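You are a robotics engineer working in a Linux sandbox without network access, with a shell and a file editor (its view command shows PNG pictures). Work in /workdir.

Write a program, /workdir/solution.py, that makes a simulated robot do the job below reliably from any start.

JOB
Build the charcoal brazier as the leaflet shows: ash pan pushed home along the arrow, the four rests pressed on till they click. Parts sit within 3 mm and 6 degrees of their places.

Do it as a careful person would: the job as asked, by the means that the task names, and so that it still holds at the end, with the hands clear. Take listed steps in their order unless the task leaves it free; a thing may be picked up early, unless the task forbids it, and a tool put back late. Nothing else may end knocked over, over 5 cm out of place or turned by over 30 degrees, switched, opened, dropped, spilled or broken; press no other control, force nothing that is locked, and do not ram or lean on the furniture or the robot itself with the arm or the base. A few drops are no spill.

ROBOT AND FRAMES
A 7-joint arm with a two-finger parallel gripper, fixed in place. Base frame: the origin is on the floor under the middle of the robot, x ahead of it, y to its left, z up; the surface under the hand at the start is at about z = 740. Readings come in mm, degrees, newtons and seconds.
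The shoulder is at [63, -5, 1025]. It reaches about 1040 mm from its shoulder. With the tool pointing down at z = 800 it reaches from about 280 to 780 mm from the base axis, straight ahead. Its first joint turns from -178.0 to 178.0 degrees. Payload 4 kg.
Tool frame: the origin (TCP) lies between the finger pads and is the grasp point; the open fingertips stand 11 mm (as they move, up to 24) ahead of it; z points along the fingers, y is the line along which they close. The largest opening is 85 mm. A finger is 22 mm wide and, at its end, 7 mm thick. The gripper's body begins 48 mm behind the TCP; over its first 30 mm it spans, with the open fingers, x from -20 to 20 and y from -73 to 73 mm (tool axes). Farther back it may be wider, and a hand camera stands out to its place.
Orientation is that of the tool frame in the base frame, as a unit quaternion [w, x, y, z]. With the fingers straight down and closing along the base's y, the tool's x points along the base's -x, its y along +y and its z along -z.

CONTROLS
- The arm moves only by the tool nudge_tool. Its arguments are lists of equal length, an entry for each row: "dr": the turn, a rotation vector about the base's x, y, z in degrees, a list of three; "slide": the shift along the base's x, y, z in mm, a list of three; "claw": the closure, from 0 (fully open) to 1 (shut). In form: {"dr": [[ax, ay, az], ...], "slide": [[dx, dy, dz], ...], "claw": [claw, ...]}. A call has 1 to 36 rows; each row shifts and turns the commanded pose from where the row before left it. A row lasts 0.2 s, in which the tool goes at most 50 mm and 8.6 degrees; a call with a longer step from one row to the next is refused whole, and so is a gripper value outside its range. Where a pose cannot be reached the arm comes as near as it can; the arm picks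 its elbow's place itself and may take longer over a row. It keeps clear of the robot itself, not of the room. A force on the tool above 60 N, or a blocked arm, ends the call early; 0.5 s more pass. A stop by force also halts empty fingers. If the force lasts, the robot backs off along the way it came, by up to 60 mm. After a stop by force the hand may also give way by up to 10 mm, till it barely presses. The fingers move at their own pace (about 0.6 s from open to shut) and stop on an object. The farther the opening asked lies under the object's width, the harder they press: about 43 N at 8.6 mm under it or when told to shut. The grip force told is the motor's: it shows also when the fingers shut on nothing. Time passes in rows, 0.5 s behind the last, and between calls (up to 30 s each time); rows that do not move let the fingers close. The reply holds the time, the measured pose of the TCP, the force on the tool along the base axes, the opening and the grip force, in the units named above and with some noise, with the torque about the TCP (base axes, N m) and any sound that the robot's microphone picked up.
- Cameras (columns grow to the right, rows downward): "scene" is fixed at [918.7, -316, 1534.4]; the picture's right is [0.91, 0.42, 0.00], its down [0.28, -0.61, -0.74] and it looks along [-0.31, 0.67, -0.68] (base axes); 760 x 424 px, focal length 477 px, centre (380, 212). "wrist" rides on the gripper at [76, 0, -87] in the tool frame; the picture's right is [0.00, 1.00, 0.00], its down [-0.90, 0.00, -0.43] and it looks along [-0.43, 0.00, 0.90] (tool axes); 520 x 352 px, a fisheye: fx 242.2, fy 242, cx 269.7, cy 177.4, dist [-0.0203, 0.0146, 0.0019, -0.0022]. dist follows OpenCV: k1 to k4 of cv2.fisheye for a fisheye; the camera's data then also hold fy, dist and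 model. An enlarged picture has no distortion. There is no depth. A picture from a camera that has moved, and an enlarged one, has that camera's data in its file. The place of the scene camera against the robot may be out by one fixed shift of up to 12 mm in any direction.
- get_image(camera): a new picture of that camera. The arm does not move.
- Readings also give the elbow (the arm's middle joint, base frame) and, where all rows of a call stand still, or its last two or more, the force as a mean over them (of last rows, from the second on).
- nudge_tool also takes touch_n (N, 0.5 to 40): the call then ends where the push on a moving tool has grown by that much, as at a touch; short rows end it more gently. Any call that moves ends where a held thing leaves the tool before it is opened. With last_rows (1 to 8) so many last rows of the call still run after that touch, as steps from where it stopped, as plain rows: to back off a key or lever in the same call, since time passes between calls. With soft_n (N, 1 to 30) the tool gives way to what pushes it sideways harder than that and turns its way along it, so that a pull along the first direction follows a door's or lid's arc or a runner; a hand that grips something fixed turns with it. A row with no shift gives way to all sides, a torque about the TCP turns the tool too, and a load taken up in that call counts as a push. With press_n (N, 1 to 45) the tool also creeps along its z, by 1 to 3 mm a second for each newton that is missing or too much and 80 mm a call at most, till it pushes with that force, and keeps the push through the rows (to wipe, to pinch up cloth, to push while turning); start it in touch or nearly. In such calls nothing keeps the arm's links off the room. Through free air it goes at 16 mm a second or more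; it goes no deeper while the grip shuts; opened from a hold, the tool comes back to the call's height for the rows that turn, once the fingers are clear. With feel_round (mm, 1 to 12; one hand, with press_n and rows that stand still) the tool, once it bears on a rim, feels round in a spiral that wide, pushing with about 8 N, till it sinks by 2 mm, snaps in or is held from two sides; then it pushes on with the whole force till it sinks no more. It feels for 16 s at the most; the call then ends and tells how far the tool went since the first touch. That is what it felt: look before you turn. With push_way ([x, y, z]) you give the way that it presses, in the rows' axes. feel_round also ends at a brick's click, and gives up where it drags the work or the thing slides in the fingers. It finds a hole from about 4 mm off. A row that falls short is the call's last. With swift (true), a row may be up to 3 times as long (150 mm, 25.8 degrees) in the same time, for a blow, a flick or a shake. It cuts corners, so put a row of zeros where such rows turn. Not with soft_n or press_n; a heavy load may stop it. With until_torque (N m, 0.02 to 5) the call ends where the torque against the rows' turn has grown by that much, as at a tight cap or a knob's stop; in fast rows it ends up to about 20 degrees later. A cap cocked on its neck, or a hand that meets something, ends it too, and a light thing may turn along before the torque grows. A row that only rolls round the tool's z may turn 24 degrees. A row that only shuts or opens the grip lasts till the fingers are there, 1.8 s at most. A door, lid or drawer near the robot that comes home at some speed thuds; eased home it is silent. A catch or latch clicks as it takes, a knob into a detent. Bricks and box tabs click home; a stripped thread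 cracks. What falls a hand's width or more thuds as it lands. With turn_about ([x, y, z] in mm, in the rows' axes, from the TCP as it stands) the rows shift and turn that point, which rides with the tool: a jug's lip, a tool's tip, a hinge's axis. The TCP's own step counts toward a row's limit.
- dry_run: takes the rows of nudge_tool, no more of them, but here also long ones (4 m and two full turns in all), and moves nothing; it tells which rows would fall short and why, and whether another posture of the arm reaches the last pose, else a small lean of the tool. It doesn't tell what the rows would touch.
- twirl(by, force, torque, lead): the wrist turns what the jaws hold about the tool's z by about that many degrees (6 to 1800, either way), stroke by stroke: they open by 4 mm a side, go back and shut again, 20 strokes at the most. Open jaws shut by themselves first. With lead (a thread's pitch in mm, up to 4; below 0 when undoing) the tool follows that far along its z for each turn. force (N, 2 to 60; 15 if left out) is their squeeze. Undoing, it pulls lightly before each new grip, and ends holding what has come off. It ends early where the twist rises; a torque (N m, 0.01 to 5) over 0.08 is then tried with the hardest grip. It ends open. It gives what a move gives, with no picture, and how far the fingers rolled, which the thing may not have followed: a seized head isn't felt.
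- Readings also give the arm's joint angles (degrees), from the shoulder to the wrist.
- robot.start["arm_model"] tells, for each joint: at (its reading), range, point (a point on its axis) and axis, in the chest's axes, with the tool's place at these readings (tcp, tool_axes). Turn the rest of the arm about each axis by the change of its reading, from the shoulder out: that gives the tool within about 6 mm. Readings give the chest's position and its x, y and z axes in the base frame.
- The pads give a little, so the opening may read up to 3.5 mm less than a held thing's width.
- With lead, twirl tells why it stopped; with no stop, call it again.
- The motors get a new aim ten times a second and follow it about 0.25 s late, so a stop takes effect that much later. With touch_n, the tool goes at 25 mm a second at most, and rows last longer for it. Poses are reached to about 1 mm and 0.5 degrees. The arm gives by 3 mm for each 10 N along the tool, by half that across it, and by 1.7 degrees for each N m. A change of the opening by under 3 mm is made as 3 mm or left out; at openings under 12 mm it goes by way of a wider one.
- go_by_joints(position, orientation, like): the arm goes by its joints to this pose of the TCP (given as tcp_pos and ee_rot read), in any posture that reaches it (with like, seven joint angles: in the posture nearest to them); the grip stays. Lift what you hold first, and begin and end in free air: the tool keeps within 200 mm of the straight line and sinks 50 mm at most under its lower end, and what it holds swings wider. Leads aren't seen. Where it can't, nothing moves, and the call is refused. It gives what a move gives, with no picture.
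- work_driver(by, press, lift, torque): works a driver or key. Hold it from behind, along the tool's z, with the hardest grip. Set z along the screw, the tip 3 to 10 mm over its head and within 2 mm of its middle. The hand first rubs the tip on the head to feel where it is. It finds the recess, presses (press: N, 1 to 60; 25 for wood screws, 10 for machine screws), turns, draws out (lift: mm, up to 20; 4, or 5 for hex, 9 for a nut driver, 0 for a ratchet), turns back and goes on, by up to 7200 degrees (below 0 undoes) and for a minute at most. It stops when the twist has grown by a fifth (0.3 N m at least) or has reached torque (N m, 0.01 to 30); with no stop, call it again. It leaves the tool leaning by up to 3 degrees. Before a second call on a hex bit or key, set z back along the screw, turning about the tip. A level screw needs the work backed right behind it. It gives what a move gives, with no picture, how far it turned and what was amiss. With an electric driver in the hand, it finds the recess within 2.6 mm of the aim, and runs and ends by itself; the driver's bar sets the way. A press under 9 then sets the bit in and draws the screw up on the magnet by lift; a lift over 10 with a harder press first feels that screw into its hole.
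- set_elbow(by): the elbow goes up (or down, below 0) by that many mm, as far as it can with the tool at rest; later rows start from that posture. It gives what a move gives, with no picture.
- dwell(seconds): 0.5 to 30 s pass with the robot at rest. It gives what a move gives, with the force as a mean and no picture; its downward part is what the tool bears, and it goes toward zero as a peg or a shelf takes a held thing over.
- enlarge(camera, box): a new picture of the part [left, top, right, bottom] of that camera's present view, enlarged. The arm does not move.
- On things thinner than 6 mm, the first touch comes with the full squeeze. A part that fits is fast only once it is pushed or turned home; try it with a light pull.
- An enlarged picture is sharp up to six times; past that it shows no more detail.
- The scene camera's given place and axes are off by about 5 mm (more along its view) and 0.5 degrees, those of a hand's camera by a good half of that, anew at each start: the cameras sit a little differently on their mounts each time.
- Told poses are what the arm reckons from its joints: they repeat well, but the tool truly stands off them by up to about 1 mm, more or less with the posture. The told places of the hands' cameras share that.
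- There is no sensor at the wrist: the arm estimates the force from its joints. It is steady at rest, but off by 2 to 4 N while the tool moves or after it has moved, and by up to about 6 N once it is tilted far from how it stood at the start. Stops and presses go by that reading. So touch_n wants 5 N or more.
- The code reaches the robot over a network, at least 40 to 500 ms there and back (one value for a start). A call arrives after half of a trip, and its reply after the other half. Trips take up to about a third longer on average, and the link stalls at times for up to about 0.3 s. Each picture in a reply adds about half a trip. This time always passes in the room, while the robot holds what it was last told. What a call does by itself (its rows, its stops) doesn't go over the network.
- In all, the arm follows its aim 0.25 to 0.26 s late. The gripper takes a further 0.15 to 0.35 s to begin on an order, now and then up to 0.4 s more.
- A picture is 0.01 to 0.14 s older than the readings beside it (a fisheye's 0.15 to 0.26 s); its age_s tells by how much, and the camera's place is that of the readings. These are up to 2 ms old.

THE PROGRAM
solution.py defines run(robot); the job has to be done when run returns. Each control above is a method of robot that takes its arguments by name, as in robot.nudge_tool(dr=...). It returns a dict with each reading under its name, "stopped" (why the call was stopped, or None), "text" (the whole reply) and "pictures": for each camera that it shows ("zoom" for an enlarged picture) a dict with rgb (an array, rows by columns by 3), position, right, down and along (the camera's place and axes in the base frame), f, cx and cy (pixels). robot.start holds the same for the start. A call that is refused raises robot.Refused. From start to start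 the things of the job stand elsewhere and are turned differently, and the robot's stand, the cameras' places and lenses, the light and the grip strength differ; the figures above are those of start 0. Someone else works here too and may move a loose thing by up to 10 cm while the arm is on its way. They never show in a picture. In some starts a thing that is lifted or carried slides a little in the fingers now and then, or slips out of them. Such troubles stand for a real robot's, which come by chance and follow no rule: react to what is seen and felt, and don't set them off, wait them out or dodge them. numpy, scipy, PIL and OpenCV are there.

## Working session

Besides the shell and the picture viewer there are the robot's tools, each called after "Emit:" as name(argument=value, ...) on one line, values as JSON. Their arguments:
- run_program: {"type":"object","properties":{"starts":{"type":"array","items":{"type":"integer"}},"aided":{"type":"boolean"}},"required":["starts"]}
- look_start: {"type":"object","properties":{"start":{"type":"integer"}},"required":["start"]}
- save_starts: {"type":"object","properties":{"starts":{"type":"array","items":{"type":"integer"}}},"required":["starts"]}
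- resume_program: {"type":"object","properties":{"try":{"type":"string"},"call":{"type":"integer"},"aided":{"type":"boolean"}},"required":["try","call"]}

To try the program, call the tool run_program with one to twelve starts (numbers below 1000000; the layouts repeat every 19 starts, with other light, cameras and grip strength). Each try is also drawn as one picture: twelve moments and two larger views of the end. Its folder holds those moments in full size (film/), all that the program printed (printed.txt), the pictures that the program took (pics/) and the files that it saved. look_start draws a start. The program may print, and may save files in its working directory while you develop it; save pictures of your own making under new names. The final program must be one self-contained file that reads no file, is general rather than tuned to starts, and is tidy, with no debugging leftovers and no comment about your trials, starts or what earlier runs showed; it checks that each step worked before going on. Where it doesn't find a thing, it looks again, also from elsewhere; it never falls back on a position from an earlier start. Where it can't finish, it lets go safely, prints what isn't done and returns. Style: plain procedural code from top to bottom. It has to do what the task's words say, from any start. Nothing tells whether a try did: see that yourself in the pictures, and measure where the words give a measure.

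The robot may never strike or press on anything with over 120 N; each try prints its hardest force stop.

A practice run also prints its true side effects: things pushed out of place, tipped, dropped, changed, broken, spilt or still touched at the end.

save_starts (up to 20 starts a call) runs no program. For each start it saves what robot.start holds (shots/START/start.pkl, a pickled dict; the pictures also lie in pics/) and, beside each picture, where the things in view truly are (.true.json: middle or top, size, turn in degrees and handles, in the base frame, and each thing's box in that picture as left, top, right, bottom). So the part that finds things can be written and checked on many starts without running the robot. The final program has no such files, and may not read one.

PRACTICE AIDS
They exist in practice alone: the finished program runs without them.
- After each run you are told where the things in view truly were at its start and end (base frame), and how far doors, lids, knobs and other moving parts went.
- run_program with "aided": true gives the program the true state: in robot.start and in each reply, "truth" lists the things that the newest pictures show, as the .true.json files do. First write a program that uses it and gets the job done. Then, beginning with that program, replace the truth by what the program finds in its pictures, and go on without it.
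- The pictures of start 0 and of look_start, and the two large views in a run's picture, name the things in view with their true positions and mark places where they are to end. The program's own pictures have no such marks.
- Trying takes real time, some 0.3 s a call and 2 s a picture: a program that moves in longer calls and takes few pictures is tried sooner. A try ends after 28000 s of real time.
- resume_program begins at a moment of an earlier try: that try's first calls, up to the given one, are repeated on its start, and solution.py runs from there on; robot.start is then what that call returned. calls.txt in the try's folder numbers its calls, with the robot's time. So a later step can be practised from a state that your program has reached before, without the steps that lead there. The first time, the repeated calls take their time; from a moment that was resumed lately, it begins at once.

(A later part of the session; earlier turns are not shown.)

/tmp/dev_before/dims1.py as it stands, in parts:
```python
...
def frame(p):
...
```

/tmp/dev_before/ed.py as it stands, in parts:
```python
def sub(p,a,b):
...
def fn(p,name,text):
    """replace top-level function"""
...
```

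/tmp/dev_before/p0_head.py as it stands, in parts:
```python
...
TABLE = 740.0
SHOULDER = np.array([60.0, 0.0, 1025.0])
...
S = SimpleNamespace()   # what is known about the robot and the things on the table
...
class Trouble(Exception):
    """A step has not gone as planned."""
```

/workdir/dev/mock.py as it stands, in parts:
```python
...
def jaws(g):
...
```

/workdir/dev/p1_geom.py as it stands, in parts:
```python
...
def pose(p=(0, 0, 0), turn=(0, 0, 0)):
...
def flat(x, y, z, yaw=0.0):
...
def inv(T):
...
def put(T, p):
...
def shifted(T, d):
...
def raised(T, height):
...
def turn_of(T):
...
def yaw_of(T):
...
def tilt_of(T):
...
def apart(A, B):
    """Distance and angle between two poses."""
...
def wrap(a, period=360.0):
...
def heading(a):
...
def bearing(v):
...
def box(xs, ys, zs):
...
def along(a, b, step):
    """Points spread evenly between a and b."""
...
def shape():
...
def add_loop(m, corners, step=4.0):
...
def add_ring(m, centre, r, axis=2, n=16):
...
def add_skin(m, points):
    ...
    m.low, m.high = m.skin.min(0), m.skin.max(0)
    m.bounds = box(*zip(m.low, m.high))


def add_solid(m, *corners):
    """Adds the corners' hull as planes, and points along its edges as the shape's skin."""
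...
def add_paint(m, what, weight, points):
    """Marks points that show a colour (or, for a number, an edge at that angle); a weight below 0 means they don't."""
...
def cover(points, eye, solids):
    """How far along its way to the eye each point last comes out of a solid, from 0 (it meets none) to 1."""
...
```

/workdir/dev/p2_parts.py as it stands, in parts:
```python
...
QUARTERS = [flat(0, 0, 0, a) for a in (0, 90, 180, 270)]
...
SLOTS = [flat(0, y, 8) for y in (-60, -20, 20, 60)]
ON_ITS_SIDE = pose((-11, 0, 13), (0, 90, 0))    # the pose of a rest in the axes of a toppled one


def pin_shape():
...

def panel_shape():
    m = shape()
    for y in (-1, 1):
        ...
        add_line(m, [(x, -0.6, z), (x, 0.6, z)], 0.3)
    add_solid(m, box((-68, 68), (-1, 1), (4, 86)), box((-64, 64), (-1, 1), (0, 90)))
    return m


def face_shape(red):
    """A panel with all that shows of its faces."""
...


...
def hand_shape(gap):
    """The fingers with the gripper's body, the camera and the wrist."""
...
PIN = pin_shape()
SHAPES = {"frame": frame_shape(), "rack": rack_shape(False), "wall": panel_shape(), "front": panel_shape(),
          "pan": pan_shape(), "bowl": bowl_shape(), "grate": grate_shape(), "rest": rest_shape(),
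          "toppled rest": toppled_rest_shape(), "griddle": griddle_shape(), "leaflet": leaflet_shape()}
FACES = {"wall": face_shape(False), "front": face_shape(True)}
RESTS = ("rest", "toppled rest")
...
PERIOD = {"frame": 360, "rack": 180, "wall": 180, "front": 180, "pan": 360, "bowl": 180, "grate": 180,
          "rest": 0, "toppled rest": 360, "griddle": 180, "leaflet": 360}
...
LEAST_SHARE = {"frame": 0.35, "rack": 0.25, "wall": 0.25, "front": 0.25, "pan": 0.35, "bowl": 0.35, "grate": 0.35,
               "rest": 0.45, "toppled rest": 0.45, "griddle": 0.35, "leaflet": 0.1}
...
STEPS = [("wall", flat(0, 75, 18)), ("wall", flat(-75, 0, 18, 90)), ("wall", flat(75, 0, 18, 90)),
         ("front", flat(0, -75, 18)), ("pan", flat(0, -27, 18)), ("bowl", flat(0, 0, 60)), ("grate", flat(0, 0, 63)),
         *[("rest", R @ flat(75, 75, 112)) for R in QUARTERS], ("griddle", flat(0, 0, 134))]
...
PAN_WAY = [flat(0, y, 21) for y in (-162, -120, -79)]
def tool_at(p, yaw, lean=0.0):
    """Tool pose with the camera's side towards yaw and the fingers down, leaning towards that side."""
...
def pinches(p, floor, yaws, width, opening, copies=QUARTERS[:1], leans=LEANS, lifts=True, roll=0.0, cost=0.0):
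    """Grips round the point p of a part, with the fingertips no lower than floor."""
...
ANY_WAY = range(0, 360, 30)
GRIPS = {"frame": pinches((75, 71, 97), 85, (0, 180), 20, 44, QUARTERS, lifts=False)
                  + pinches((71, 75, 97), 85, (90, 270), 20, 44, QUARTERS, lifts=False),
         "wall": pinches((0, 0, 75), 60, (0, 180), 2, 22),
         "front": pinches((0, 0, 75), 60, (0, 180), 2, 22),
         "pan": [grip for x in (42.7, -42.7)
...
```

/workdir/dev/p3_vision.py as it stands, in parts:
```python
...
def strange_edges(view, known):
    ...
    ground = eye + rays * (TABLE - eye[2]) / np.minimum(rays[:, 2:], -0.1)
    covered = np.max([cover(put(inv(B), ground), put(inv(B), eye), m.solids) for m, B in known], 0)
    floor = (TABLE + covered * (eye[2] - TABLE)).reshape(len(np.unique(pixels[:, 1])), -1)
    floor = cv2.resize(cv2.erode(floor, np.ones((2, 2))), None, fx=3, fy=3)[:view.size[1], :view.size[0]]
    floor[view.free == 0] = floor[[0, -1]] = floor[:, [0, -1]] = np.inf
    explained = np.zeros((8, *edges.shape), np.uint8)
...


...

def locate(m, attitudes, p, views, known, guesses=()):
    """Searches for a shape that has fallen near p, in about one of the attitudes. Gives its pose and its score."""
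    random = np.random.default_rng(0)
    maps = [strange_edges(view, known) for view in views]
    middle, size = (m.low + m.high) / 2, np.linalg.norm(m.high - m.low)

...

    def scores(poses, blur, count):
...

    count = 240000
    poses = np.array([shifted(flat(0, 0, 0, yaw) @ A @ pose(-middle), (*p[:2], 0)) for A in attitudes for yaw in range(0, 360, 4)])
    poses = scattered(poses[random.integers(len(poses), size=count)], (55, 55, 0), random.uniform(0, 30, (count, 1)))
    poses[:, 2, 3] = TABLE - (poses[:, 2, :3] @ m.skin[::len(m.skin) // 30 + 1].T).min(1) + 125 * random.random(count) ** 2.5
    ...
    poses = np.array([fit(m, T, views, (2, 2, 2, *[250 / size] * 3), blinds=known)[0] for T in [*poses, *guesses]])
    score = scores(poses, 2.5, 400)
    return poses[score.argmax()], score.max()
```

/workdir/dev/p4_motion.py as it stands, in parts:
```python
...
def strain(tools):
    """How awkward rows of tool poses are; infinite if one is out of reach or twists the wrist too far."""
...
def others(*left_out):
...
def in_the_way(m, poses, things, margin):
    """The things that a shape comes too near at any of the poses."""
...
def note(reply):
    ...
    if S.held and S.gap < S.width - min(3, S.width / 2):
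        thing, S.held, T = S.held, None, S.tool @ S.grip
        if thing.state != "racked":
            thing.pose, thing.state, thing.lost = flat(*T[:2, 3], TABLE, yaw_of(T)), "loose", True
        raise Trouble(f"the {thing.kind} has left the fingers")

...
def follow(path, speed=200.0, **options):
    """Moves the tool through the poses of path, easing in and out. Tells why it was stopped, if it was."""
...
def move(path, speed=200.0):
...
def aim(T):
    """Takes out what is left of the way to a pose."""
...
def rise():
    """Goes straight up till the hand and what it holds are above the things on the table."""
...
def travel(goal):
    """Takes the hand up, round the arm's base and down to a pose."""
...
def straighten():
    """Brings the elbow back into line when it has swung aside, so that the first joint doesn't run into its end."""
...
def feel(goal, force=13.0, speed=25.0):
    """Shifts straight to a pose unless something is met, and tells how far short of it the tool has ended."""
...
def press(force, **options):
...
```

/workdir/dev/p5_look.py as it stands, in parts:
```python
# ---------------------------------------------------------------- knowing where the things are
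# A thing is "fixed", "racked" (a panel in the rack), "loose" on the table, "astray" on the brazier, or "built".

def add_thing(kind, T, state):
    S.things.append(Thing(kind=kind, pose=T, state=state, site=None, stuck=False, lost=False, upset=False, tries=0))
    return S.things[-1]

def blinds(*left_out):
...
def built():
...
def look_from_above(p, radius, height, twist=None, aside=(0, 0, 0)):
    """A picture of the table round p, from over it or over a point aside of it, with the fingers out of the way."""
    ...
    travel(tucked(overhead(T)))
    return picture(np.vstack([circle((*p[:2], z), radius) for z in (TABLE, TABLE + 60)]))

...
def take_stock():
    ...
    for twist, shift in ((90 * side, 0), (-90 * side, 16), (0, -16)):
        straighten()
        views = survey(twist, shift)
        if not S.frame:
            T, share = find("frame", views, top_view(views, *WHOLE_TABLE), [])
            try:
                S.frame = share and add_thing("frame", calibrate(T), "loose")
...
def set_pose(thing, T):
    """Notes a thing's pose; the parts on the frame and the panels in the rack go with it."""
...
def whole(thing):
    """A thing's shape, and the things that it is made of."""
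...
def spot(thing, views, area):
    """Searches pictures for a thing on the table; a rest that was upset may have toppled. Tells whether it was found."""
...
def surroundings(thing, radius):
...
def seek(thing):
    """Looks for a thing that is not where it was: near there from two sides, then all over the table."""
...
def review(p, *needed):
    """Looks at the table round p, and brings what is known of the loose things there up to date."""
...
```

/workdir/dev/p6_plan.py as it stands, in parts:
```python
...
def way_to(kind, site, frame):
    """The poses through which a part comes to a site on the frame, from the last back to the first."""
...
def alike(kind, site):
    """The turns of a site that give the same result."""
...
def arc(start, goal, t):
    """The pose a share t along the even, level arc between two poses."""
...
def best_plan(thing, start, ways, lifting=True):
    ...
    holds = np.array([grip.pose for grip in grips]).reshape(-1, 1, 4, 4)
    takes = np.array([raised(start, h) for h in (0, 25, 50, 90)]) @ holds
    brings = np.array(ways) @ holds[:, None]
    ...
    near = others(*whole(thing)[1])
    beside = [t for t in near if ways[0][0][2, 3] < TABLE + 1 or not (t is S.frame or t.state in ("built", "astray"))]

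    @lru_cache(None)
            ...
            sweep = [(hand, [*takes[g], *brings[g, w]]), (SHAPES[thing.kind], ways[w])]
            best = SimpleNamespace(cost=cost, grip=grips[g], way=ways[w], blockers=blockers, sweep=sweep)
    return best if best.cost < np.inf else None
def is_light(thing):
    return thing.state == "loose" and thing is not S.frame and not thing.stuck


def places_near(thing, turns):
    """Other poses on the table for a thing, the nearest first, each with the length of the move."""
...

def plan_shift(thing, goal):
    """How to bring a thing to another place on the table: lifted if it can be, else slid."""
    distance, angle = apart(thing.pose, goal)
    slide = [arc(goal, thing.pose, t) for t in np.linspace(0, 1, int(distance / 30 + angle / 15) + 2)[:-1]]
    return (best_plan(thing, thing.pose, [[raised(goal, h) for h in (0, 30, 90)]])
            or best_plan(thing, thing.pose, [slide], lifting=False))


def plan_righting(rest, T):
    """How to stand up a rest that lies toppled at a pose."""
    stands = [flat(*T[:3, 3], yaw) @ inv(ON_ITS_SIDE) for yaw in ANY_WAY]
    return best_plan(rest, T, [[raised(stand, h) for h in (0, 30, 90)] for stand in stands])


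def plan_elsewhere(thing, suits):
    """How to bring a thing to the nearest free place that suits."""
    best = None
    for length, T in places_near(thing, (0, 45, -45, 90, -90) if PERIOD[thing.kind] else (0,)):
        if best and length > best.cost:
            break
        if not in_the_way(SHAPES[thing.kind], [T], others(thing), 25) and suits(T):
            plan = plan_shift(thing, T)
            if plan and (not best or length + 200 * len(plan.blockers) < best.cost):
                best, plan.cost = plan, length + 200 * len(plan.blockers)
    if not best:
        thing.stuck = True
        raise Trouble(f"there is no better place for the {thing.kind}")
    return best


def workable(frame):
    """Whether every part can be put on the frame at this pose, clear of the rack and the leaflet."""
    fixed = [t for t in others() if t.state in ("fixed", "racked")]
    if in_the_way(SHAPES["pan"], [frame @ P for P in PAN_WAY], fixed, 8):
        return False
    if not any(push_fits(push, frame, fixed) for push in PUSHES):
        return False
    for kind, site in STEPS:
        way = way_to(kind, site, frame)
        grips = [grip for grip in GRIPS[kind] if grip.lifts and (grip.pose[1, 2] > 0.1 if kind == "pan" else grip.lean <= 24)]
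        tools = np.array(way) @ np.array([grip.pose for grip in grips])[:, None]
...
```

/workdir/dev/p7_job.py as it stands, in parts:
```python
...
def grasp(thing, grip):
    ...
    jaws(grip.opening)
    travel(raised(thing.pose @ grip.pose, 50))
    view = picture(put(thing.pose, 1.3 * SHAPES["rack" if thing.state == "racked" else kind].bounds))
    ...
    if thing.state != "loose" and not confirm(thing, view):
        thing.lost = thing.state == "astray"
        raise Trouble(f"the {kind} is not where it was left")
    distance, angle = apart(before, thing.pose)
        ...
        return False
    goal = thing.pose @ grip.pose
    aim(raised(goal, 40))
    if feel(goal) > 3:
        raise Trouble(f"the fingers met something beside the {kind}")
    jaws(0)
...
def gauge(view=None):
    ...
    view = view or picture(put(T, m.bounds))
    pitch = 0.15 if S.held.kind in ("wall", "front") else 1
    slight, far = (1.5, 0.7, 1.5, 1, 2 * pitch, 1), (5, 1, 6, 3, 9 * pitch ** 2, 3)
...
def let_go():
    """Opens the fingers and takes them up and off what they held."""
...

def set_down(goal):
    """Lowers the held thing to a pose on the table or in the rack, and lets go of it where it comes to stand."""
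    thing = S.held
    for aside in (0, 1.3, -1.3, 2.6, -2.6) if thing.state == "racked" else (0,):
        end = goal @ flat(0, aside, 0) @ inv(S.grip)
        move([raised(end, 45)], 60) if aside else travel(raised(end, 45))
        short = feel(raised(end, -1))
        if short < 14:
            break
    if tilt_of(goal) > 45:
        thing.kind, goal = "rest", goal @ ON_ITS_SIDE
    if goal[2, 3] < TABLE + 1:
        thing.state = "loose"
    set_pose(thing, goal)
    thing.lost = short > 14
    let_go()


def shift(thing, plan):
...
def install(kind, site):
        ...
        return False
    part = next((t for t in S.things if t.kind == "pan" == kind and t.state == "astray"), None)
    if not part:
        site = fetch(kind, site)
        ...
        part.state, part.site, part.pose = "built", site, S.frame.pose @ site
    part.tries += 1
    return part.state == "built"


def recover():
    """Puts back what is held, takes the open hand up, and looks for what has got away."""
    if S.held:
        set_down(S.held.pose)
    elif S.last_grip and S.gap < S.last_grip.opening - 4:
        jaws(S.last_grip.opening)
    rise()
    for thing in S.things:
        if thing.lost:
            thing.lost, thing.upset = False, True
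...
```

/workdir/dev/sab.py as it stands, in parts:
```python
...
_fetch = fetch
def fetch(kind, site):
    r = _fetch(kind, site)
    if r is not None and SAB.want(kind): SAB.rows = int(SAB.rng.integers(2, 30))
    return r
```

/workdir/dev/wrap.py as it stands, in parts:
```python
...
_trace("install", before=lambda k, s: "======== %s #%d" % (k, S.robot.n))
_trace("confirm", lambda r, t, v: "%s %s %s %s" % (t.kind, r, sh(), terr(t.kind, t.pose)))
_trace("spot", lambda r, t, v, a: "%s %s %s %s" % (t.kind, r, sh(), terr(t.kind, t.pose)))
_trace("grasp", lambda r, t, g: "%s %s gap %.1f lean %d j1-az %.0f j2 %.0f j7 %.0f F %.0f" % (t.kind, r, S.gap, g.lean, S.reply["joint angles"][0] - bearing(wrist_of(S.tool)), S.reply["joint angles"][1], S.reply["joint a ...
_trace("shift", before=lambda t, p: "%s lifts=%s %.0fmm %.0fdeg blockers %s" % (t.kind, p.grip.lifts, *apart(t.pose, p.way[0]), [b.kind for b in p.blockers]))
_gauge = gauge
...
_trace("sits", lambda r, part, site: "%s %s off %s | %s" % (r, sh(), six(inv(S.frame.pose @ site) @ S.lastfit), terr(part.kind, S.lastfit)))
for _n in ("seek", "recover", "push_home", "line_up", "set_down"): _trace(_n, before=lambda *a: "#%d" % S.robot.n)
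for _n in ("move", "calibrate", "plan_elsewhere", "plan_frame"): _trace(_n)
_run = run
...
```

View /tmp/m.png

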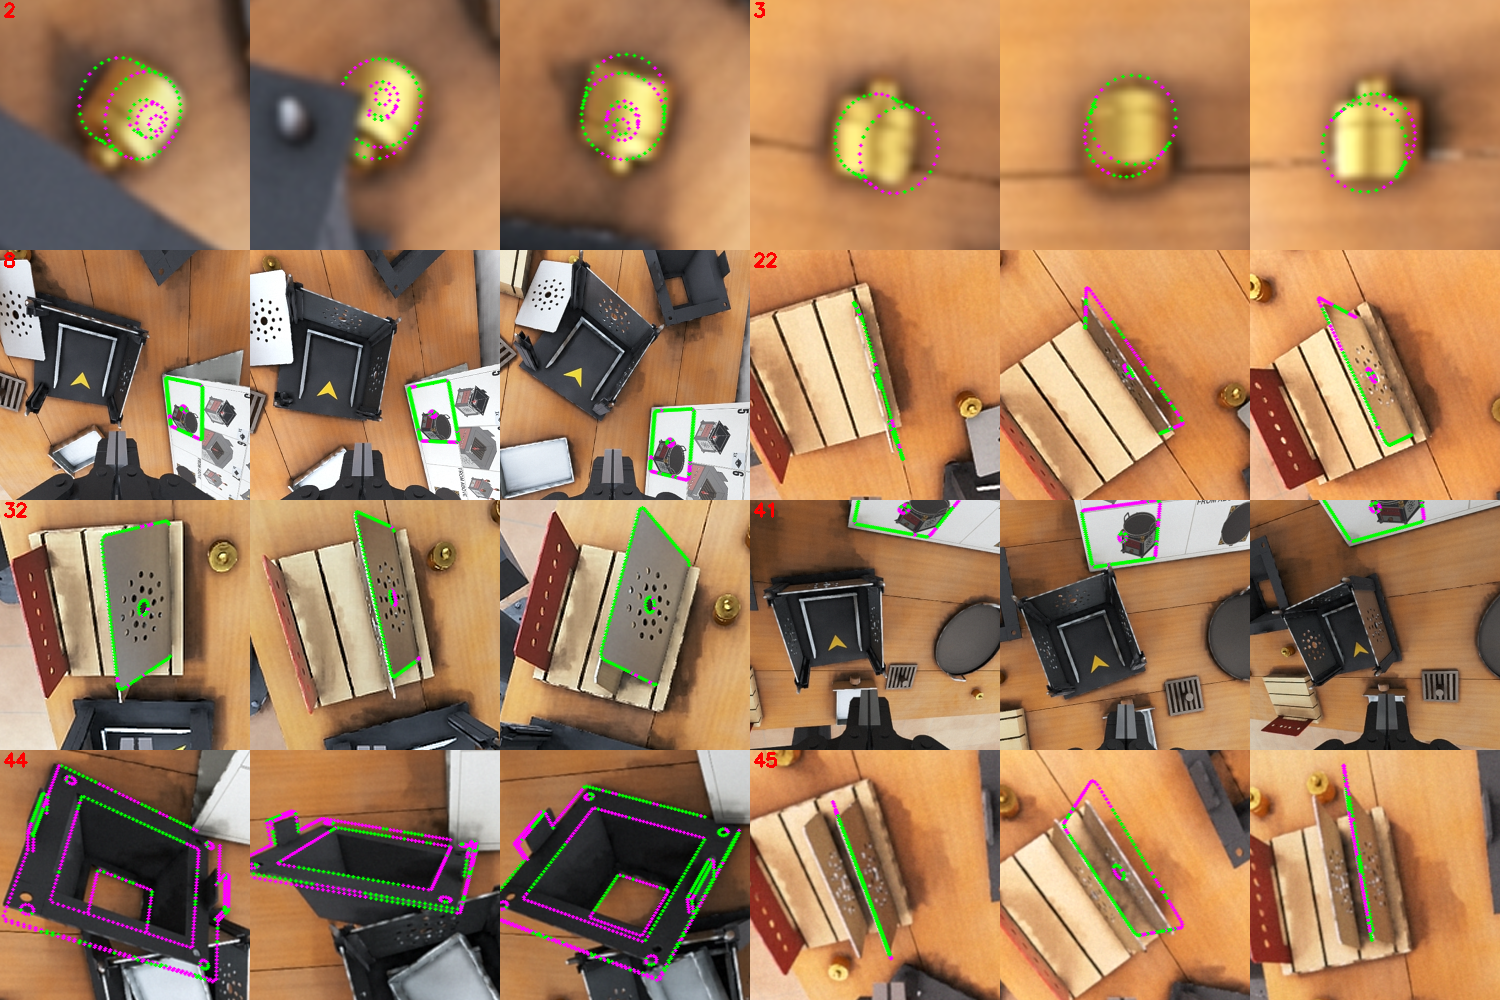

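```bash
cd /workdir; export OMP_NUM_THREADS=1; cp -r dev dev_before_rescue; python - <<'E'
exec(open('/workdir/dev/ed.py').read())
# ---- geometry and parts
sub(1,'''    m.bounds = box(*zip(m.low, m.high))''','''    m.bounds, m.middle = box(*zip(m.low, m.high)), (m.low + m.high) / 2''')
sub(2,'''def panel_shape():
    m = shape()''','''def panel_shape(front=False):
    """A panel as it shows from above."""
    m = shape()''')
sub(2,'''    add_solid(m, box((-68, 68), (-1, 1), (4, 86)), box((-64, 64), (-1, 1), (0, 90)))
    return m''','''    add_solid(m, box((-68, 68), (-1, 1), (31 if front else 4, 86)), box((-64, 64), (-1, 1), (31 if front else 0, 90)))
    for x in (-1, 1) if front else ():
        add_solid(m, box((47 * x, 68 * x), (-1, 1), (4, 31)), box((47 * x, 64 * x), (-1, 1), (0,)))
    return m''')
fn(2,'face_shape','''
def face_shape(front):
    """A panel as it shows from the side."""
    m = shape()
    half = [(64, 0, 90), (68, 0, 86), (68, 0, 4), (64, 0, 0)] + [(47, 0, 0), (47, 0, 31)] * front
    add_loop(m, half + [(-x, y, z) for x, y, z in half[::-1]], 3)
    for x in range(-48, 49, 16) if front else (0,):
        add_ring(m, *(((x, 0, 62.5), 3.7, 1, 8) if front else ((x, 0, 45), 7, 1, 16)))
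    add_paint(m, *(("red", 0.3) if front else ("pale", 0.1)), box((-56, -38, 38, 56), (0,), (42, 78)))
    add_skin(m, m.points)
    return m
''')
sub(2,'"front": panel_shape(),\n','"front": panel_shape(True),\n')
sub(2,'''ON_ITS_SIDE = pose((-11, 0, 13), (0, 90, 0))    # the pose of a rest in the axes of a toppled one''',
'''ON_ITS_SIDE = pose((-11, 0, 13), (0, 90, 0))    # the pose of a rest in the axes of a toppled one
ON_ITS_FACE = pose((0, 45, 1), (90, 0, 0))      # the pose of a panel that lies flat, with its middle at the origin
UPSIDE_DOWN = pose((0, 0, 90), (0, 180, 0))     # a wall looks the same like this''')
sub(2,'''GRIPS = {"frame"''','''PANEL_GRIPS = pinches((0, 0, 75), 60, (0, 180), 2, 22) + [
    grip for x in (-25, 0, 25) for grip in pinches((x, 0, 78), 64, (0, 180), 2, 18, leans=(0, 24, -24, 45, -45), cost=4)]
GRIPS = {"frame"''')
sub(2,'''         "wall": pinches((0, 0, 75), 60, (0, 180), 2, 22),
         "front": pinches((0, 0, 75), 60, (0, 180), 2, 22),''','''         "wall": PANEL_GRIPS,
         "front": PANEL_GRIPS,''')
s=open('/workdir/dev/p2_parts.py').read().rstrip('\n')+'''
# Poses of the shut fingers with their front edge on the table, to push a flat panel along y.
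SHOVES = [tool_at((0, 0, 0), 90 * side, -4 * side) @ pose((-11 * side, 0, -24)) for side in (1, -1)]


'''
open('/workdir/dev/p2_parts.py','w').write(s)
# ---- vision
sub(3,'''    floor[view.free == 0] = floor[[0, -1]] = floor[:, [0, -1]] = np.inf''','''    floor[view.free == 0] = floor[[0, -1]] = floor[:, [0, -1]] = np.inf''')
sub(3,'''    covered = np.max([cover(put(inv(B), ground), put(inv(B), eye), m.solids) for m, B in known], 0)''',
'''    covers = [cover(put(inv(B), ground), put(inv(B), eye), m.solids) for m, B in known]
    covered = np.max([np.sign(c) if m is SHAPES["leaflet"] else c for c, (m, _) in zip(covers, known)], 0)''')
sub(3,'''def locate(m, attitudes, p, views, known, guesses=()):
    """Searches for a shape that has fallen near p, in about one of the attitudes. Gives its pose and its score."""''',
'''def locate(m, attitudes, p, radius, views, known, guesses):
    """The pose that best fits a shape which has fallen near p, in about one of the attitudes or at a guess.

    Many random poses are tried, and the best of them are varied in ever smaller steps.
    """''')
sub(3,"middle, size = (m.low + m.high) / 2, np.linalg.norm(m.high - m.low)","middle, size = m.middle, np.linalg.norm(m.high - m.low)")
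sub(3,"count = 240000","count = int(60000 + 3000 * radius)")
sub(3,"(55, 55, 0), random.uniform(0, 30, (count, 1)))","(radius, radius, 0), random.uniform(0, 35, (count, 1)))")
sub(3,'''    score = scores(poses, 2.5, 400)
    return poses[score.argmax()], score.max()''','''    return poses[scores(poses, 2.5, 400).argmax()]''')
# ---- motion
sub(4,'''        thing, S.held, T = S.held, None, S.tool @ S.grip
        if thing.state != "racked":
            thing.pose, thing.state, thing.lost = flat(*T[:2, 3], TABLE, yaw_of(T)), "loose", True
''','''        thing, S.held = S.held, None
        thing.lost = S.tool @ S.grip
''')
s=open('/workdir/dev/p4_motion.py').read().rstrip('\n')+'''


def lift_off():
    """Takes the shut fingers up from what they pressed on. The arm stops once when it feels that thing leave."""
    up = raised(S.tool, 40)
    if follow([up], 20):
        move([up], 60)


'''
open('/workdir/dev/p4_motion.py','w').write(s)
# ---- looking
sub(5,'''"loose" on the table, "astray" on the brazier, or "built".''','''"loose" (level on the table), "astray" (lying anyhow) or "built".
# While it has to be looked for again, its "lost" is the pose near which it should be.''')
sub(5,"lost=False, upset","lost=None, upset")
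sub(5,"for z in (TABLE, TABLE + 60)]))","for z in (TABLE, max(TABLE, p[2]) + 60)]))")
fn(5,'confirm','''
def confirm(thing, *views):
    """Corrects a thing's pose by pictures. Tells whether it is still about there."""
    thing = S.rack if thing.state == "racked" else thing
    m, members = whole(thing)
    spread = (2, 2, 2, 2, 2, 2) if thing.state == "astray" else (3, 3, 0, 0, 0, 2 * bool(PERIOD[thing.kind]))
    T, share = fit(m, thing.pose, views, spread, blinds=blinds(*members))
    if share > LEAST_SHARE[thing.kind] + 0.1:
        set_pose(thing, T)
    return share > LEAST_SHARE[thing.kind] + 0.1
''')
s=open('/workdir/dev/p5_look.py').read().rstrip('\n')+'''


def look_round(p, radius, height, first):
    """Three pictures of the table round p from different sides."""
    az = bearing(p - SHOULDER) + first
    return [look_from_above(p, radius, height, aside=140 * heading(az + a)) for a in (0, 120, 240)]


def find_fallen(thing):
    """Looks for a part that may have fallen, first from afar and then from close by, and notes how it lies."""
    kind = "rest" if thing.kind in RESTS else thing.kind
    m = FACES.get(kind) or SHAPES[kind]
    attitudes = [np.eye(4)] + [ON_ITS_FACE] * (kind in ("rest", *FACES)) + [ON_ITS_SIDE] * (kind in FACES)
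    guesses = [thing.pose, thing.lost] + [S.frame.pose @ site for name, site in STEPS if name == kind]
    if kind in FACES:
        guesses += [S.rack.pose @ slot @ flat(x, 0, 0) for slot in SLOTS for x in range(-48, 49, 16)]
    thing.searches += 1
    p = put(thing.lost, m.middle)
    views = look_round(np.r_[p[:2], TABLE], 230, 380, 60 + 40 * thing.searches)
    if np.linalg.norm((p - S.frame.pose[:3, 3])[:2]) < 260 and not confirm(S.frame, *views):
        spot(S.frame, views, surroundings(S.frame, 100))
    for t in others(thing):
        t.upset = t.upset or np.linalg.norm((p - t.pose[:3, 3])[:2]) < 200
    T = locate(m, attitudes, p, 55 if thing.searches % 2 else 100, views, blinds(thing), guesses)
    thing.kind, thing.pose, was = kind, T, thing.pose
    close = look_round(put(T, m.middle), 25 + m.high[0] * 1.3, 280, 40 * thing.searches)
    T = locate(m, attitudes, put(T, m.middle), 10, close + views * (kind != "rest"), blinds(thing), [T, *guesses])
    T, share = fit(m, T, close, (1, 1, 1, 1, 1, 1), blinds=blinds(thing))
    thing.pose, thing.upset = was, True
    if share > 0.5:
        settle(thing, T)
        review(put(T, m.middle))
    elif kind in FACES:
        raise Trouble(f"the {kind} is not to be found")
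    else:
        thing.pose = flat(*p[:2], TABLE, yaw_of(thing.lost))
        seek(thing)
    thing.lost, thing.searches = None, 0


def settle(thing, T):
    """Notes a fallen part's pose; of those that look the same, the one that stands most upright."""
    if thing.kind in FACES:
        T = T @ UPSIDE_DOWN if thing.kind == "wall" and T[2, 2] < 0 else T
        T = T @ flat(0, 0, 0, 180) if T[2, 1] < 0 else T
        if thing.state == "racked" and np.linalg.norm((T - thing.pose)[:3, 3]) < 4 and tilt_of(T) < 5:
            return
    elif thing.kind == "rest" and tilt_of(T) > 40:
        thing.kind, T = "toppled rest", T @ flat(0, 0, 0, bearing(-T[2, :2])) @ inv(ON_ITS_SIDE)
    level = thing.kind not in FACES and abs(T[2, 3] - TABLE) < 4 and tilt_of(T) < (12 if thing.kind in RESTS else 3)
    thing.pose, thing.state = (laid_flat(thing.kind, T), "loose") if level else (T, "astray")


def laid_flat(kind, T):
    """The pose in which a part would lie on the table, straight below a pose."""
    attitude = ON_ITS_FACE if kind in FACES else np.eye(4)
    low = flat(0, 0, TABLE, yaw_of(T @ inv(attitude))) @ attitude
    return shifted(low, (put(T, SHAPES[kind].middle) - put(low, SHAPES[kind].middle)) * (1, 1, 0))


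'''
open('/workdir/dev/p5_look.py','w').write(s)
sub(5,"upset=False, tries=0))","upset=False,\n                          tries=0, searches=0))")
# ---- planning
sub(6,'''    takes = np.array([raised(start, h) for h in (0, 25, 50, 90)]) @ holds''',
'''    takes = np.array([raised(start @ flat(0, 0, h), up) for h, up in ((0, 0), (25, 0), (50, 0), (50, 40))]) @ holds''')
sub(6,'''not (t is S.frame or t.state in ("built", "astray"))]
''','''not (t is S.frame or t.state == "built")]
    if thing.kind == "pan" and in_the_way(SHAPES["pan"], [raised(start, h) for h in (15, 30)], built(), 0):
        return None     # it is caught under the front
''')
sub(6,'''    return thing.state == "loose" and thing is not S.frame and not thing.stuck''',
'''    return thing.state in ("loose", "astray") and thing.kind not in ("frame", *FACES) and not thing.stuck''')
fn(6,'places_near','''
def on_table(kind, T, overhang=5):
    corners = put(T, SHAPES[kind].skin)
    return (corners[corners[:, 2] < TABLE + 1, :2] @ S.table[:, :2].T + S.table[:, 2]).max() < overhang


def places_near(thing, turns):
    """Other poses on the table for a thing, the nearest first, each with the length of the move."""
    m, low = SHAPES[thing.kind], laid_flat(thing.kind, thing.pose)
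    shifts = [np.zeros(3)] + [d * heading(a) for d in range(25, 400, 25) for a in range(0, 360, 15)]
    moves = [(np.linalg.norm(d) + abs(turn) * m.high[0] / 70, d, turn) for d in shifts for turn in turns]
    for length, d, turn in sorted(moves, key=lambda option: option[0])[1:]:
        T = shifted(low @ flat(0, 0, 0, turn), d)
        if on_table(thing.kind, T):
            yield length, T
''')
fn(6,'plan_shift','''
def plan_shift(thing, goal):
    """How to bring a thing to another place on the table: lifted if it can be, else slid or dragged."""
    plan = best_plan(thing, thing.pose, [[raised(goal, h) for h in (0, 30, 90)]])
    if plan or thing.state == "astray":
        return plan or plan_drag(thing, thing.pose, goal)
    distance, angle = apart(thing.pose, goal)
    slide = [arc(goal, thing.pose, t) for t in np.linspace(0, 1, int(distance / 30 + angle / 15) + 2)[:-1]]
    return best_plan(thing, thing.pose, [slide], lifting=False)


def plan_drag(thing, start, goal):
    """How to drag a fallen part off what it lies on and to a goal, with the shut fingers pressed on it."""
    m, near, low = SHAPES[thing.kind], others(thing), laid_flat(thing.kind, start)
    way = (put(goal, m.middle) - put(low, m.middle)) * (1, 1, 0)
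    steps = np.linspace(0, 1, int(np.linalg.norm(way) / 10) + 2)[1:, None] * way
    lows = [shifted(low, d) for d in steps]
    props = in_the_way(m, [low, raised(low, 10)], near, 5)
    met = in_the_way(m, [shifted(raised(start, 4), d) for d in steps], near, -0.5)
    met += in_the_way(m, lows, [t for t in near if t not in props], 5) + in_the_way(m, lows[-1:], props, 3)
    if not all(map(is_light, met)):
        return None
    for aside in [np.zeros(3)] + [28 * heading(a) for a in range(0, 360, 60)]:
        below = put(low, m.middle) * (1, 1, 0) + aside + (0, 0, TABLE - 1)
        height = 1000 * cover(put(inv(start), [below]), put(inv(start), below + (0, 0, 1000)), m.solids)[0]
        tools = [tool_at(below + (0, 0, height), yaw, lean) @ pose((0, 0, -24)) for yaw in ANY_WAY for lean in (0, 20)]
        paths = [[raised(T, 50), T, *[shifted(T, d) for d in steps[::-3]], shifted(T, way - (0, 0, height - 8))] for T in tools]
        for path in sorted(paths, key=strain) if height else []:
            blockers = list(dict.fromkeys(met + in_the_way(hand_shape(0), path, near, 4)))
            if strain(path) < np.inf and all(map(is_light, blockers)):
                return SimpleNamespace(act=drag, tool=path[1], shift=way, blockers=blockers,
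                                       sweep=[(hand_shape(0), path), (m, lows)])
    return None


def pivots(panel):
    """The ways to shove a flat panel against a side of the rack and tip it up there, till it leans on the rack.

    Each has the panel's poses from flat to standing, and the places of the shoved edge's middle.
    """
    low = laid_flat(panel.kind, panel.pose)
    for side, edge, offset in product(range(4), range(4), (0, 20, 40, -20)):
        half, out = (78, 74.3)[::1 - 2 * (side % 2)]
        wide, deep = (68, 45)[::1 - 2 * (edge % 2)]
        rack, seat = S.rack.pose @ QUARTERS[side] @ flat(0, -out, 0), inv(QUARTERS[edge]) @ ON_ITS_FACE
        skew = yaw_of(inv(rack) @ low @ inv(seat))
        corner = np.copysign(wide, skew)
        if abs(skew) < 50 and wide - offset < half - 4 and (panel.kind, edge) != ("front", 2):
            flats = [rack @ flat(corner * (1 - offset / wide), 0, 0, a) @ flat(-corner, -deep, 0) for a in np.linspace(skew, 0, 5)]
            flats.insert(0, flats[0] @ flat(0, -12, 0))
            tipped = [flats[-1] @ pose((0, deep - a / 32, 0), (-a, 0, 0)) @ flat(0, -deep, 0) for a in (24, 48, 72, 96)]
            arch = [(0, deep, 0) + (2 * deep - 1.5 - a / 60) * np.roll(heading(180 - a), 1) for a in np.linspace(3, 94.5, 24)]
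            yield SimpleNamespace(poses=[T @ seat for T in flats + tipped], cost=abs(skew) + 100 * (edge % 2),
                                  shoves=[T @ flat(0, -deep, 0) for T in [flats[0] @ flat(0, -16, 0), *flats[1:]]],
                                  arch=[flats[-1] @ flat(*p) for p in arch])


def plan_stand(panel, takeable):
    """The next step in standing up a panel that can't be gripped as it lies: dragging it to the rack, or tipping it up."""
    m, near, plans = SHAPES[panel.kind], others(panel, S.rack), []
    for plan, shove in product(pivots(panel), SHOVES):
        tools = [T @ shove for T in [raised(plan.shoves[0], 50), *plan.shoves, *plan.arch[::-4]]]
        if strain(tools) < np.inf and all(on_table(panel.kind, T, 25) for T in plan.poses[:6]):
            met = in_the_way(hand_shape(0), tools, near, 2) + in_the_way(m, plan.poses, near, 3)
            if all(map(is_light, met)) and takeable(plan.poses[-1]):
                plans.append(SimpleNamespace(**vars(plan), act=tip_up, shove=shove, blockers=list(dict.fromkeys(met)),
                                             sweep=[(hand_shape(0), tools), (m, plan.poses)]))

    def onward(T):
        best = np.inf, None
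        for plan in plans:
            distance = np.linalg.norm(put(T, m.middle) - put(plan.poses[0], m.middle))
            cost = plan.cost + 150 * len(plan.blockers) + distance + 100 * (distance > 9)
            if cost < best[0]:
                step = plan if distance <= 9 else plan_drag(panel, T, plan.poses[0])
                if step and cost + 150 * len(step.blockers) * (step is not plan) < best[0]:
                    best = cost + 150 * len(step.blockers) * (step is not plan), plan if step is plan or plan.blockers else step
        return best[1]

    step = onward(panel.pose)
    for _, T in [] if step else places_near(panel, (0,)):
        if not in_the_way(m, [T], others(panel), 12) and (step := plan_drag(panel, panel.pose, T)) and (onward(T) or not plans):
            break
    if not step:
        raise Trouble(f"the {panel.kind} can't be stood up")
    return step
''')
sub(6,"best = SimpleNamespace(cost=cost, grip=grips[g], way=ways[w], blockers=blockers, sweep=sweep)",
      "best = SimpleNamespace(act=carry if lifting else slide, cost=cost, grip=grips[g], way=ways[w],\n                                   blockers=blockers, sweep=sweep)")
sub(6,'''    slide = [arc(goal, thing.pose, t) for t in np.linspace(0, 1, int(distance / 30 + angle / 15) + 2)[:-1]]
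    return best_plan(thing, thing.pose, [slide], lifting=False)''','''    way = [arc(goal, thing.pose, t) for t in np.linspace(0, 1, int(distance / 30 + angle / 15) + 2)[:-1]]
    return best_plan(thing, thing.pose, [way], lifting=False)''')
sub(6,'''    stands = [flat(*T[:3, 3], yaw) @ inv(ON_ITS_SIDE) for yaw in ANY_WAY]''','''    if abs(T[2, 3] - TABLE) > 0.1:
        return None
    stands = [flat(*T[:3, 3], yaw) @ inv(ON_ITS_SIDE) for yaw in ANY_WAY]''')
# ---- job
sub(7,"    travel(raised(thing.pose @ grip.pose, 50))","    travel(thing.pose @ flat(0, 0, 50) @ grip.pose)")
sub(7,'''        thing.lost = thing.state == "astray"
''','''        thing.lost = thing.pose if thing.state == "astray" else None
''')
sub(7,'''    goal = thing.pose @ grip.pose
    aim(raised(goal, 40))
    if feel(goal) > 3:
''','''    aim(thing.pose @ flat(0, 0, 40) @ grip.pose)
    if feel(thing.pose @ grip.pose) > 3:
''')
fn(7,'set_down','''
def set_down(goal):
    """Lowers the held thing to a pose on the table or in the rack, and lets go of it where it comes to stand."""
    thing = S.held
    for aside in (0, 1.3, -1.3, 2.6, -2.6) if thing.kind in FACES else (0,):
        end = goal @ flat(0, aside, 0) @ inv(S.grip)
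        move([raised(end, 45)], 60) if aside else travel(raised(end, 45))
        short = feel(raised(end, -1))
        if short < 14:
            break
    if thing.kind == "toppled rest" and tilt_of(goal) > 80:
        thing.kind, goal = "rest", goal @ ON_ITS_SIDE
    level = abs(goal[2, 3] - TABLE) + tilt_of(goal) < 0.5
    thing.state = "racked" if thing.kind in FACES else "loose" if level else "astray"
    set_pose(thing, goal)
    thing.lost = goal if short > 14 or thing.state == "astray" else None
    let_go()
''')
fn(7,'shift','''
def carry(thing, plan):
    """Lifts a thing to another place on the table."""
    if grasp(thing, plan.grip):
        move([raised(S.tool, 30)], 60)
        gauge()
        set_down(plan.way[0])


def slide(thing, plan):
    """Grips a thing that is too heavy or too far away to be lifted, and slides it over the table."""
    if not grasp(thing, plan.grip):
        return
    for P in plan.way[::-1]:
        stopped = follow([P @ plan.grip.pose], 25, touch_n=28)
        if stopped or S.gap > S.width + 2.5:    # it has begun to twist out of the fingers
            break
    set_pose(thing, flat(*(S.tool @ S.grip)[:2, 3], TABLE, yaw_of(S.tool @ S.grip)))
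    let_go()
    seek(thing)
    if stopped:
        raise Trouble(f"the {thing.kind} does not slide")


def drag(thing, plan):
    """Presses the shut fingers on a fallen part and drags it along."""
    jaws(0)
    travel(raised(plan.tool, 25))
    feel(raised(plan.tool, -25), 10)
    press(12)
    way = plan.shift * min(1, 190 / np.linalg.norm(plan.shift))
    thing.lost = shifted(laid_flat(thing.kind, thing.pose), way)
    follow([shifted(S.tool, way)], 35, press_n=12, push_way=[0, 0, -1])
    lift_off()


def tip_up(panel, plan):
    """Shoves a flat panel against the rack, and raises the shoved edge by friction till the panel leans there."""
    first, *way, last = [T @ plan.shove for T in plan.shoves]
    jaws(0)
    travel(raised(first, 25))
    panel.lost = plan.poses[-1]
    if feel(raised(first, -5), 10) < 8:
        down = S.tool[2, 3] - first[2, 3] - 1
        follow([raised(T, down) for T in way], 25, touch_n=25)
        if 0 < feel(raised(plan.shoves[-1] @ flat(0, 7, 0) @ plan.shove, down), 13) < 14:
            follow([shifted(T @ plan.shove, (S.tool - last)[:3, 3]) for T in plan.arch], 30)
    lift_off()


def shift(thing, plan):
    """Moves a thing as planned, once the plan's way is free."""
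    if not make_room(plan):
        plan.act(thing, plan)
''')
fn(7,'fetch','''
def fetch(kind, site):
    """Takes the handiest part of a kind. Gives its site, or None if something else had to be done first."""
    sites = alike(kind, site)
    ways = [way_to(kind, s, S.frame.pose) for s in sites]

    def effort(part, T):
        plan = best_plan(part, T, ways)
        return plan.cost if plan else np.inf

    def handy(T):
        plan = best_plan(part, shifted(T, 10 * heading(bearing(T[:3, 3] - SHOULDER))), ways)
        return plan and not plan.blockers

    def takeable(T):
        return effort(part, T) < np.inf or (kind == "wall" and effort(part, T @ UPSIDE_DOWN) < np.inf)

    parts = [t for t in S.things if t.kind == kind and t.state != "built"]
    for t in parts:
        if (kind, t.state) == ("wall", "astray") and effort(t, t.pose @ UPSIDE_DOWN) < effort(t, t.pose):
            t.pose = t.pose @ UPSIDE_DOWN
    part = min(parts, key=lambda t: min(effort(t, t.pose), 1000) - 100 * (t.state == "astray"))
    if kind == "pan":
        review(put(S.frame.pose, PAN_WAY[0][:3, 3]))
    if part.state == "loose":
        review(part.pose[:3, 3], part)
    if part.kind != kind:
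        return None
    plan = best_plan(part, part.pose, ways)
    if not plan and part.state == "racked":
        raise Trouble(f"the {kind} can't be brought to the frame")
    if not plan:
        shift(part, plan_stand(part, takeable) if kind in FACES else plan_elsewhere(part, handy))
    elif not make_room(plan) and grasp(part, plan.grip):
        move([raised(S.tool, 30)], 60)
        gauge()
        return next(s for s, way in zip(sites, ways) if way is plan.way)
    return None


def landed(kind, site):
    """A part that has fallen into its site, or a pan that only needs pushing; and that site, turned as the part is."""
    for part, turned in product(S.things, alike(kind, site)):
        if (part.kind, part.state) == (kind, "astray") and (part.upset or kind == "pan"):
            off = inv(S.frame.pose @ turned) @ part.pose
            off[1, 3] -= np.clip(off[1, 3], -75, 0) * (kind == "pan")
            if np.linalg.norm(off[:3, 3]) < 7 and np.linalg.norm(turn_of(off)) < (18 if kind == "rest" else 6):
                return part, turned
    return None, site
''')
sub(7,'''    part = next((t for t in S.things if t.kind == "pan" == kind and t.state == "astray"), None)
    if not part:''','''    S.clicked = False
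    part, site = landed(kind, site)
    if not part:''')
sub(7,"    part.tries += 1\n","    part.tries, part.upset = part.tries + 1, False\n")
fn(7,'recover','''
def recover():
    """Puts back what is held, and takes the open hand up."""
    if S.held:
        set_down(S.rack.pose @ S.held.site if S.held.kind in FACES else S.held.pose)
    elif S.last_grip and S.gap < S.last_grip.opening - 4:
        jaws(S.last_grip.opening)
    rise()
''')
sub(7,'''    straighten()
    if not built()''','''    straighten()
    for thing in S.things:
        if thing.lost is not None:
            find_fallen(thing)
    if not built()''')
sub(7,'''pitch = 0.15 if S.held.kind in ("wall", "front") else 1''','''pitch = 0.15 if S.held.kind in FACES else 1''')
s=open('/workdir/dev/wrap.py').read()
s=s.replace('''"%s lifts=%s %.0fmm %.0fdeg blockers %s" % (t.kind, p.grip.lifts, *apart(t.pose, p.way[0]), [b.kind for b in p.blockers]))''',
 '''"#%d %s %s %s blockers %s" % (S.robot.n, t.kind, p.act.__name__, "%.0fmm %.0fdeg" % apart(t.pose, p.way[0]) if hasattr(p, "way") else getattr(p, "shift", ""), [b.kind for b in p.blockers]))
_trace("find_fallen", lambda r, t: "%s %s %s" % (t.kind, t.state, terr(t.kind, t.pose)), lambda t: "#%d pic%d" % (S.robot.n, len(SHOTS)))
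_trace("settle", lambda r, t, T: "%s %s %s at %s %s" % (t.kind, t.state, sh(), put(t.pose, SHAPES[t.kind].middle), terr(t.kind, t.pose)))''')
s=s.replace('''_trace("confirm", lambda r, t, v:''','''_trace("confirm", lambda r, t, *v:''').replace('"plan_elsewhere", "plan_frame"','"plan_elsewhere", "plan_frame", "plan_stand"')
open('/workdir/dev/wrap.py','w').write(s)
E
cat dev/mock.py | head -70
```

```text
exec(open('/workdir/dev/lib.py').read())
from lay import L
import traceback
class Refused(Exception): pass
VERB=len(sys.argv)>2
def j7_of(T): return wrap(bearing(T[:, 1]) + 90 - bearing(T[:3, 3] - WRIST * T[:3, 2] - SHOULDER))
class Mock:
    Refused=Refused
    def __init__(s,n):
        s.start=pickle.load(open(f'shots/{n}/start.pkl','rb')); note0(s.start); s.T=S.tool; s.gap=85; s.t=0; s.j7=s.start['joint angles'][6]; s.width=0; s.warn={}; s.calls=0
    def w(s,k):
        k=(S.step,k); s.warn[k]=s.warn.get(k,0)+1
    def nudge_tool(s,dr,slide,claw,touch_n=None,**k):
        assert 1<=len(dr)<=36,len(dr); s.calls+=1
        if claw[0]<1: s.gap=85*(1-claw[0])
        else: s.gap=s.width
        for a,d in zip(dr,slide):
            assert np.linalg.norm(a)<8.6 and np.linalg.norm(d)<50
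            T=pose(turn=a)@s.T; T[:3,3]=s.T[:3,3]+d; s.T=T; s.t+=.2
            s.j7+=wrap(j7_of(T)-s.j7)
            if abs(s.j7)>174: s.w('j7')
            x=T[:3,3]-WRIST*T[:3,2]-SHOULDER
            if stretch(T)==np.inf and not REACH<np.linalg.norm(x)<REACH+6: s.w('reach %s'%(np.round([np.linalg.norm(x),*polar(T)[1:3]],-1)))
            H=hand_shape(round(s.gap))
            for t in in_the_way(H,[T],others(),0):
                if not (S.step=='rest' and S.target.kind=='rest' and t.kind in('bowl','wall','front','frame') and T[2,3]<740+112+27) and not (s.width and t is S.target) and not (S.step=='pan' and t.kind=='pan') and not (S.held is S.frame and t.state=='built'): s.w('hand-'+t.kind)
            if put(T,H.skin)[:,2].min()<TABLE: s.w('hand-table')
            if S.held:
                for t in in_the_way(SHAPES[S.held.kind],[T@S.grip],others(),0):
                    if not ((touch_n or np.hypot(*d[:2])<3) and (t.state in('built','fixed') or t is S.frame)): s.w('held-'+t.kind)
        s.t+=.8
        q=Rotation.from_matrix(s.T[:3,:3]).as_quat()
        return {'tcp_pos':s.T[:3,3].copy(),'ee_rot':[q[3],*q[:3]],'finger_gap':s.gap,'joint angles':[bearing(wrist_of(s.T))]+[0]*5+[s.j7],'stopped':None,'heard':'snap','contact_force':[0,0,0]}
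    def go_by_joints(s,**k): return s.nudge_tool([[0,0,0]],[[0,0,0]],[S.claw])
def note0(r): S.clicked=False; S.held=None; note(r)
def picture(points): S.pics+=1; return None
def confirm(t,v): return True
def spot(t,v,a): return True
def gauge(view=None): S.pics+=1
def fit(m,T,*a,**k): return T,1
def sits(part,site):
    look_from_above(put(S.frame.pose, 0.5 * site[:3, 3]), 150, 330); return True
def take_stock():
    side=np.sign(S.reply["joint angles"][6]) or 1
    tr={}
    for a in L[N]: tr.setdefault(a['name'].split()[-1],[]).append(flat(*a['centre'][:2],740,a['yaw']))
    import os
    tr['leaflet']=[T for k,T in pickle.load(open(f'dev/stock_{N}.pkl','rb')) if k=='leaflet'] if os.path.exists(f'dev/stock_{N}.pkl') else [flat(900,480,740,-45)]
    survey(90*side,0)
    S.frame=add_thing('frame',tr['frame'][0],'loose'); side=np.sign(S.reply["joint angles"][6]) or 1
    for twist, height in ((115, 300), (0, 350), (-115, 300)): look_from_above(S.frame.pose[:3, 3], 140, height, twist * side)
    for k in ["bowl","griddle","pan","grate","rest","leaflet"]:
        for T in tr[k]: add_thing(k,T,'fixed' if k=='leaflet' else 'loose')
    p=np.mean([t[:3,3] for t in tr['front']+tr['wall']],0); R=flat(*p,yaw_of(tr['front'][0])); S.rack=add_thing('rack',R,'fixed')
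    for slot in SLOTS: add_thing('front' if np.linalg.norm((R@slot)[:2,3]-tr['front'][0][:2,3])<15 else 'wall',R@slot,'racked').site=slot
    S.table = ConvexHull(np.vstack([footprint(t.kind, t.pose) for t in S.things])).equations
    assert len(S.things)==15,len(S.things)
    if 'MOVE' in globals(): MOVE()
_grasp,_install,_shift,_jaws=grasp,install,shift,jaws
def grasp(t,g):
    S.target=t; S.pending=g.width; S.log.append('%s%s'%(t.kind[:4],'/%d'%g.lean if g.lean else ''))
    return _grasp(t,g)
def jaws(g):
    S.robot.width=S.pending if g==0 else 0
    if g==0: S.pending=0
    _jaws(g)
def install(k,s): S.step=k; return _install(k,s)
def shift(t,p):
    if not p.blockers: S.log.append('[%s %s %.0f %.0f°]'%('lift' if p.grip.lifts else 'SLIDE',t.kind,*apart(t.pose,p.way[0])))
    return _shift(t,p)
```

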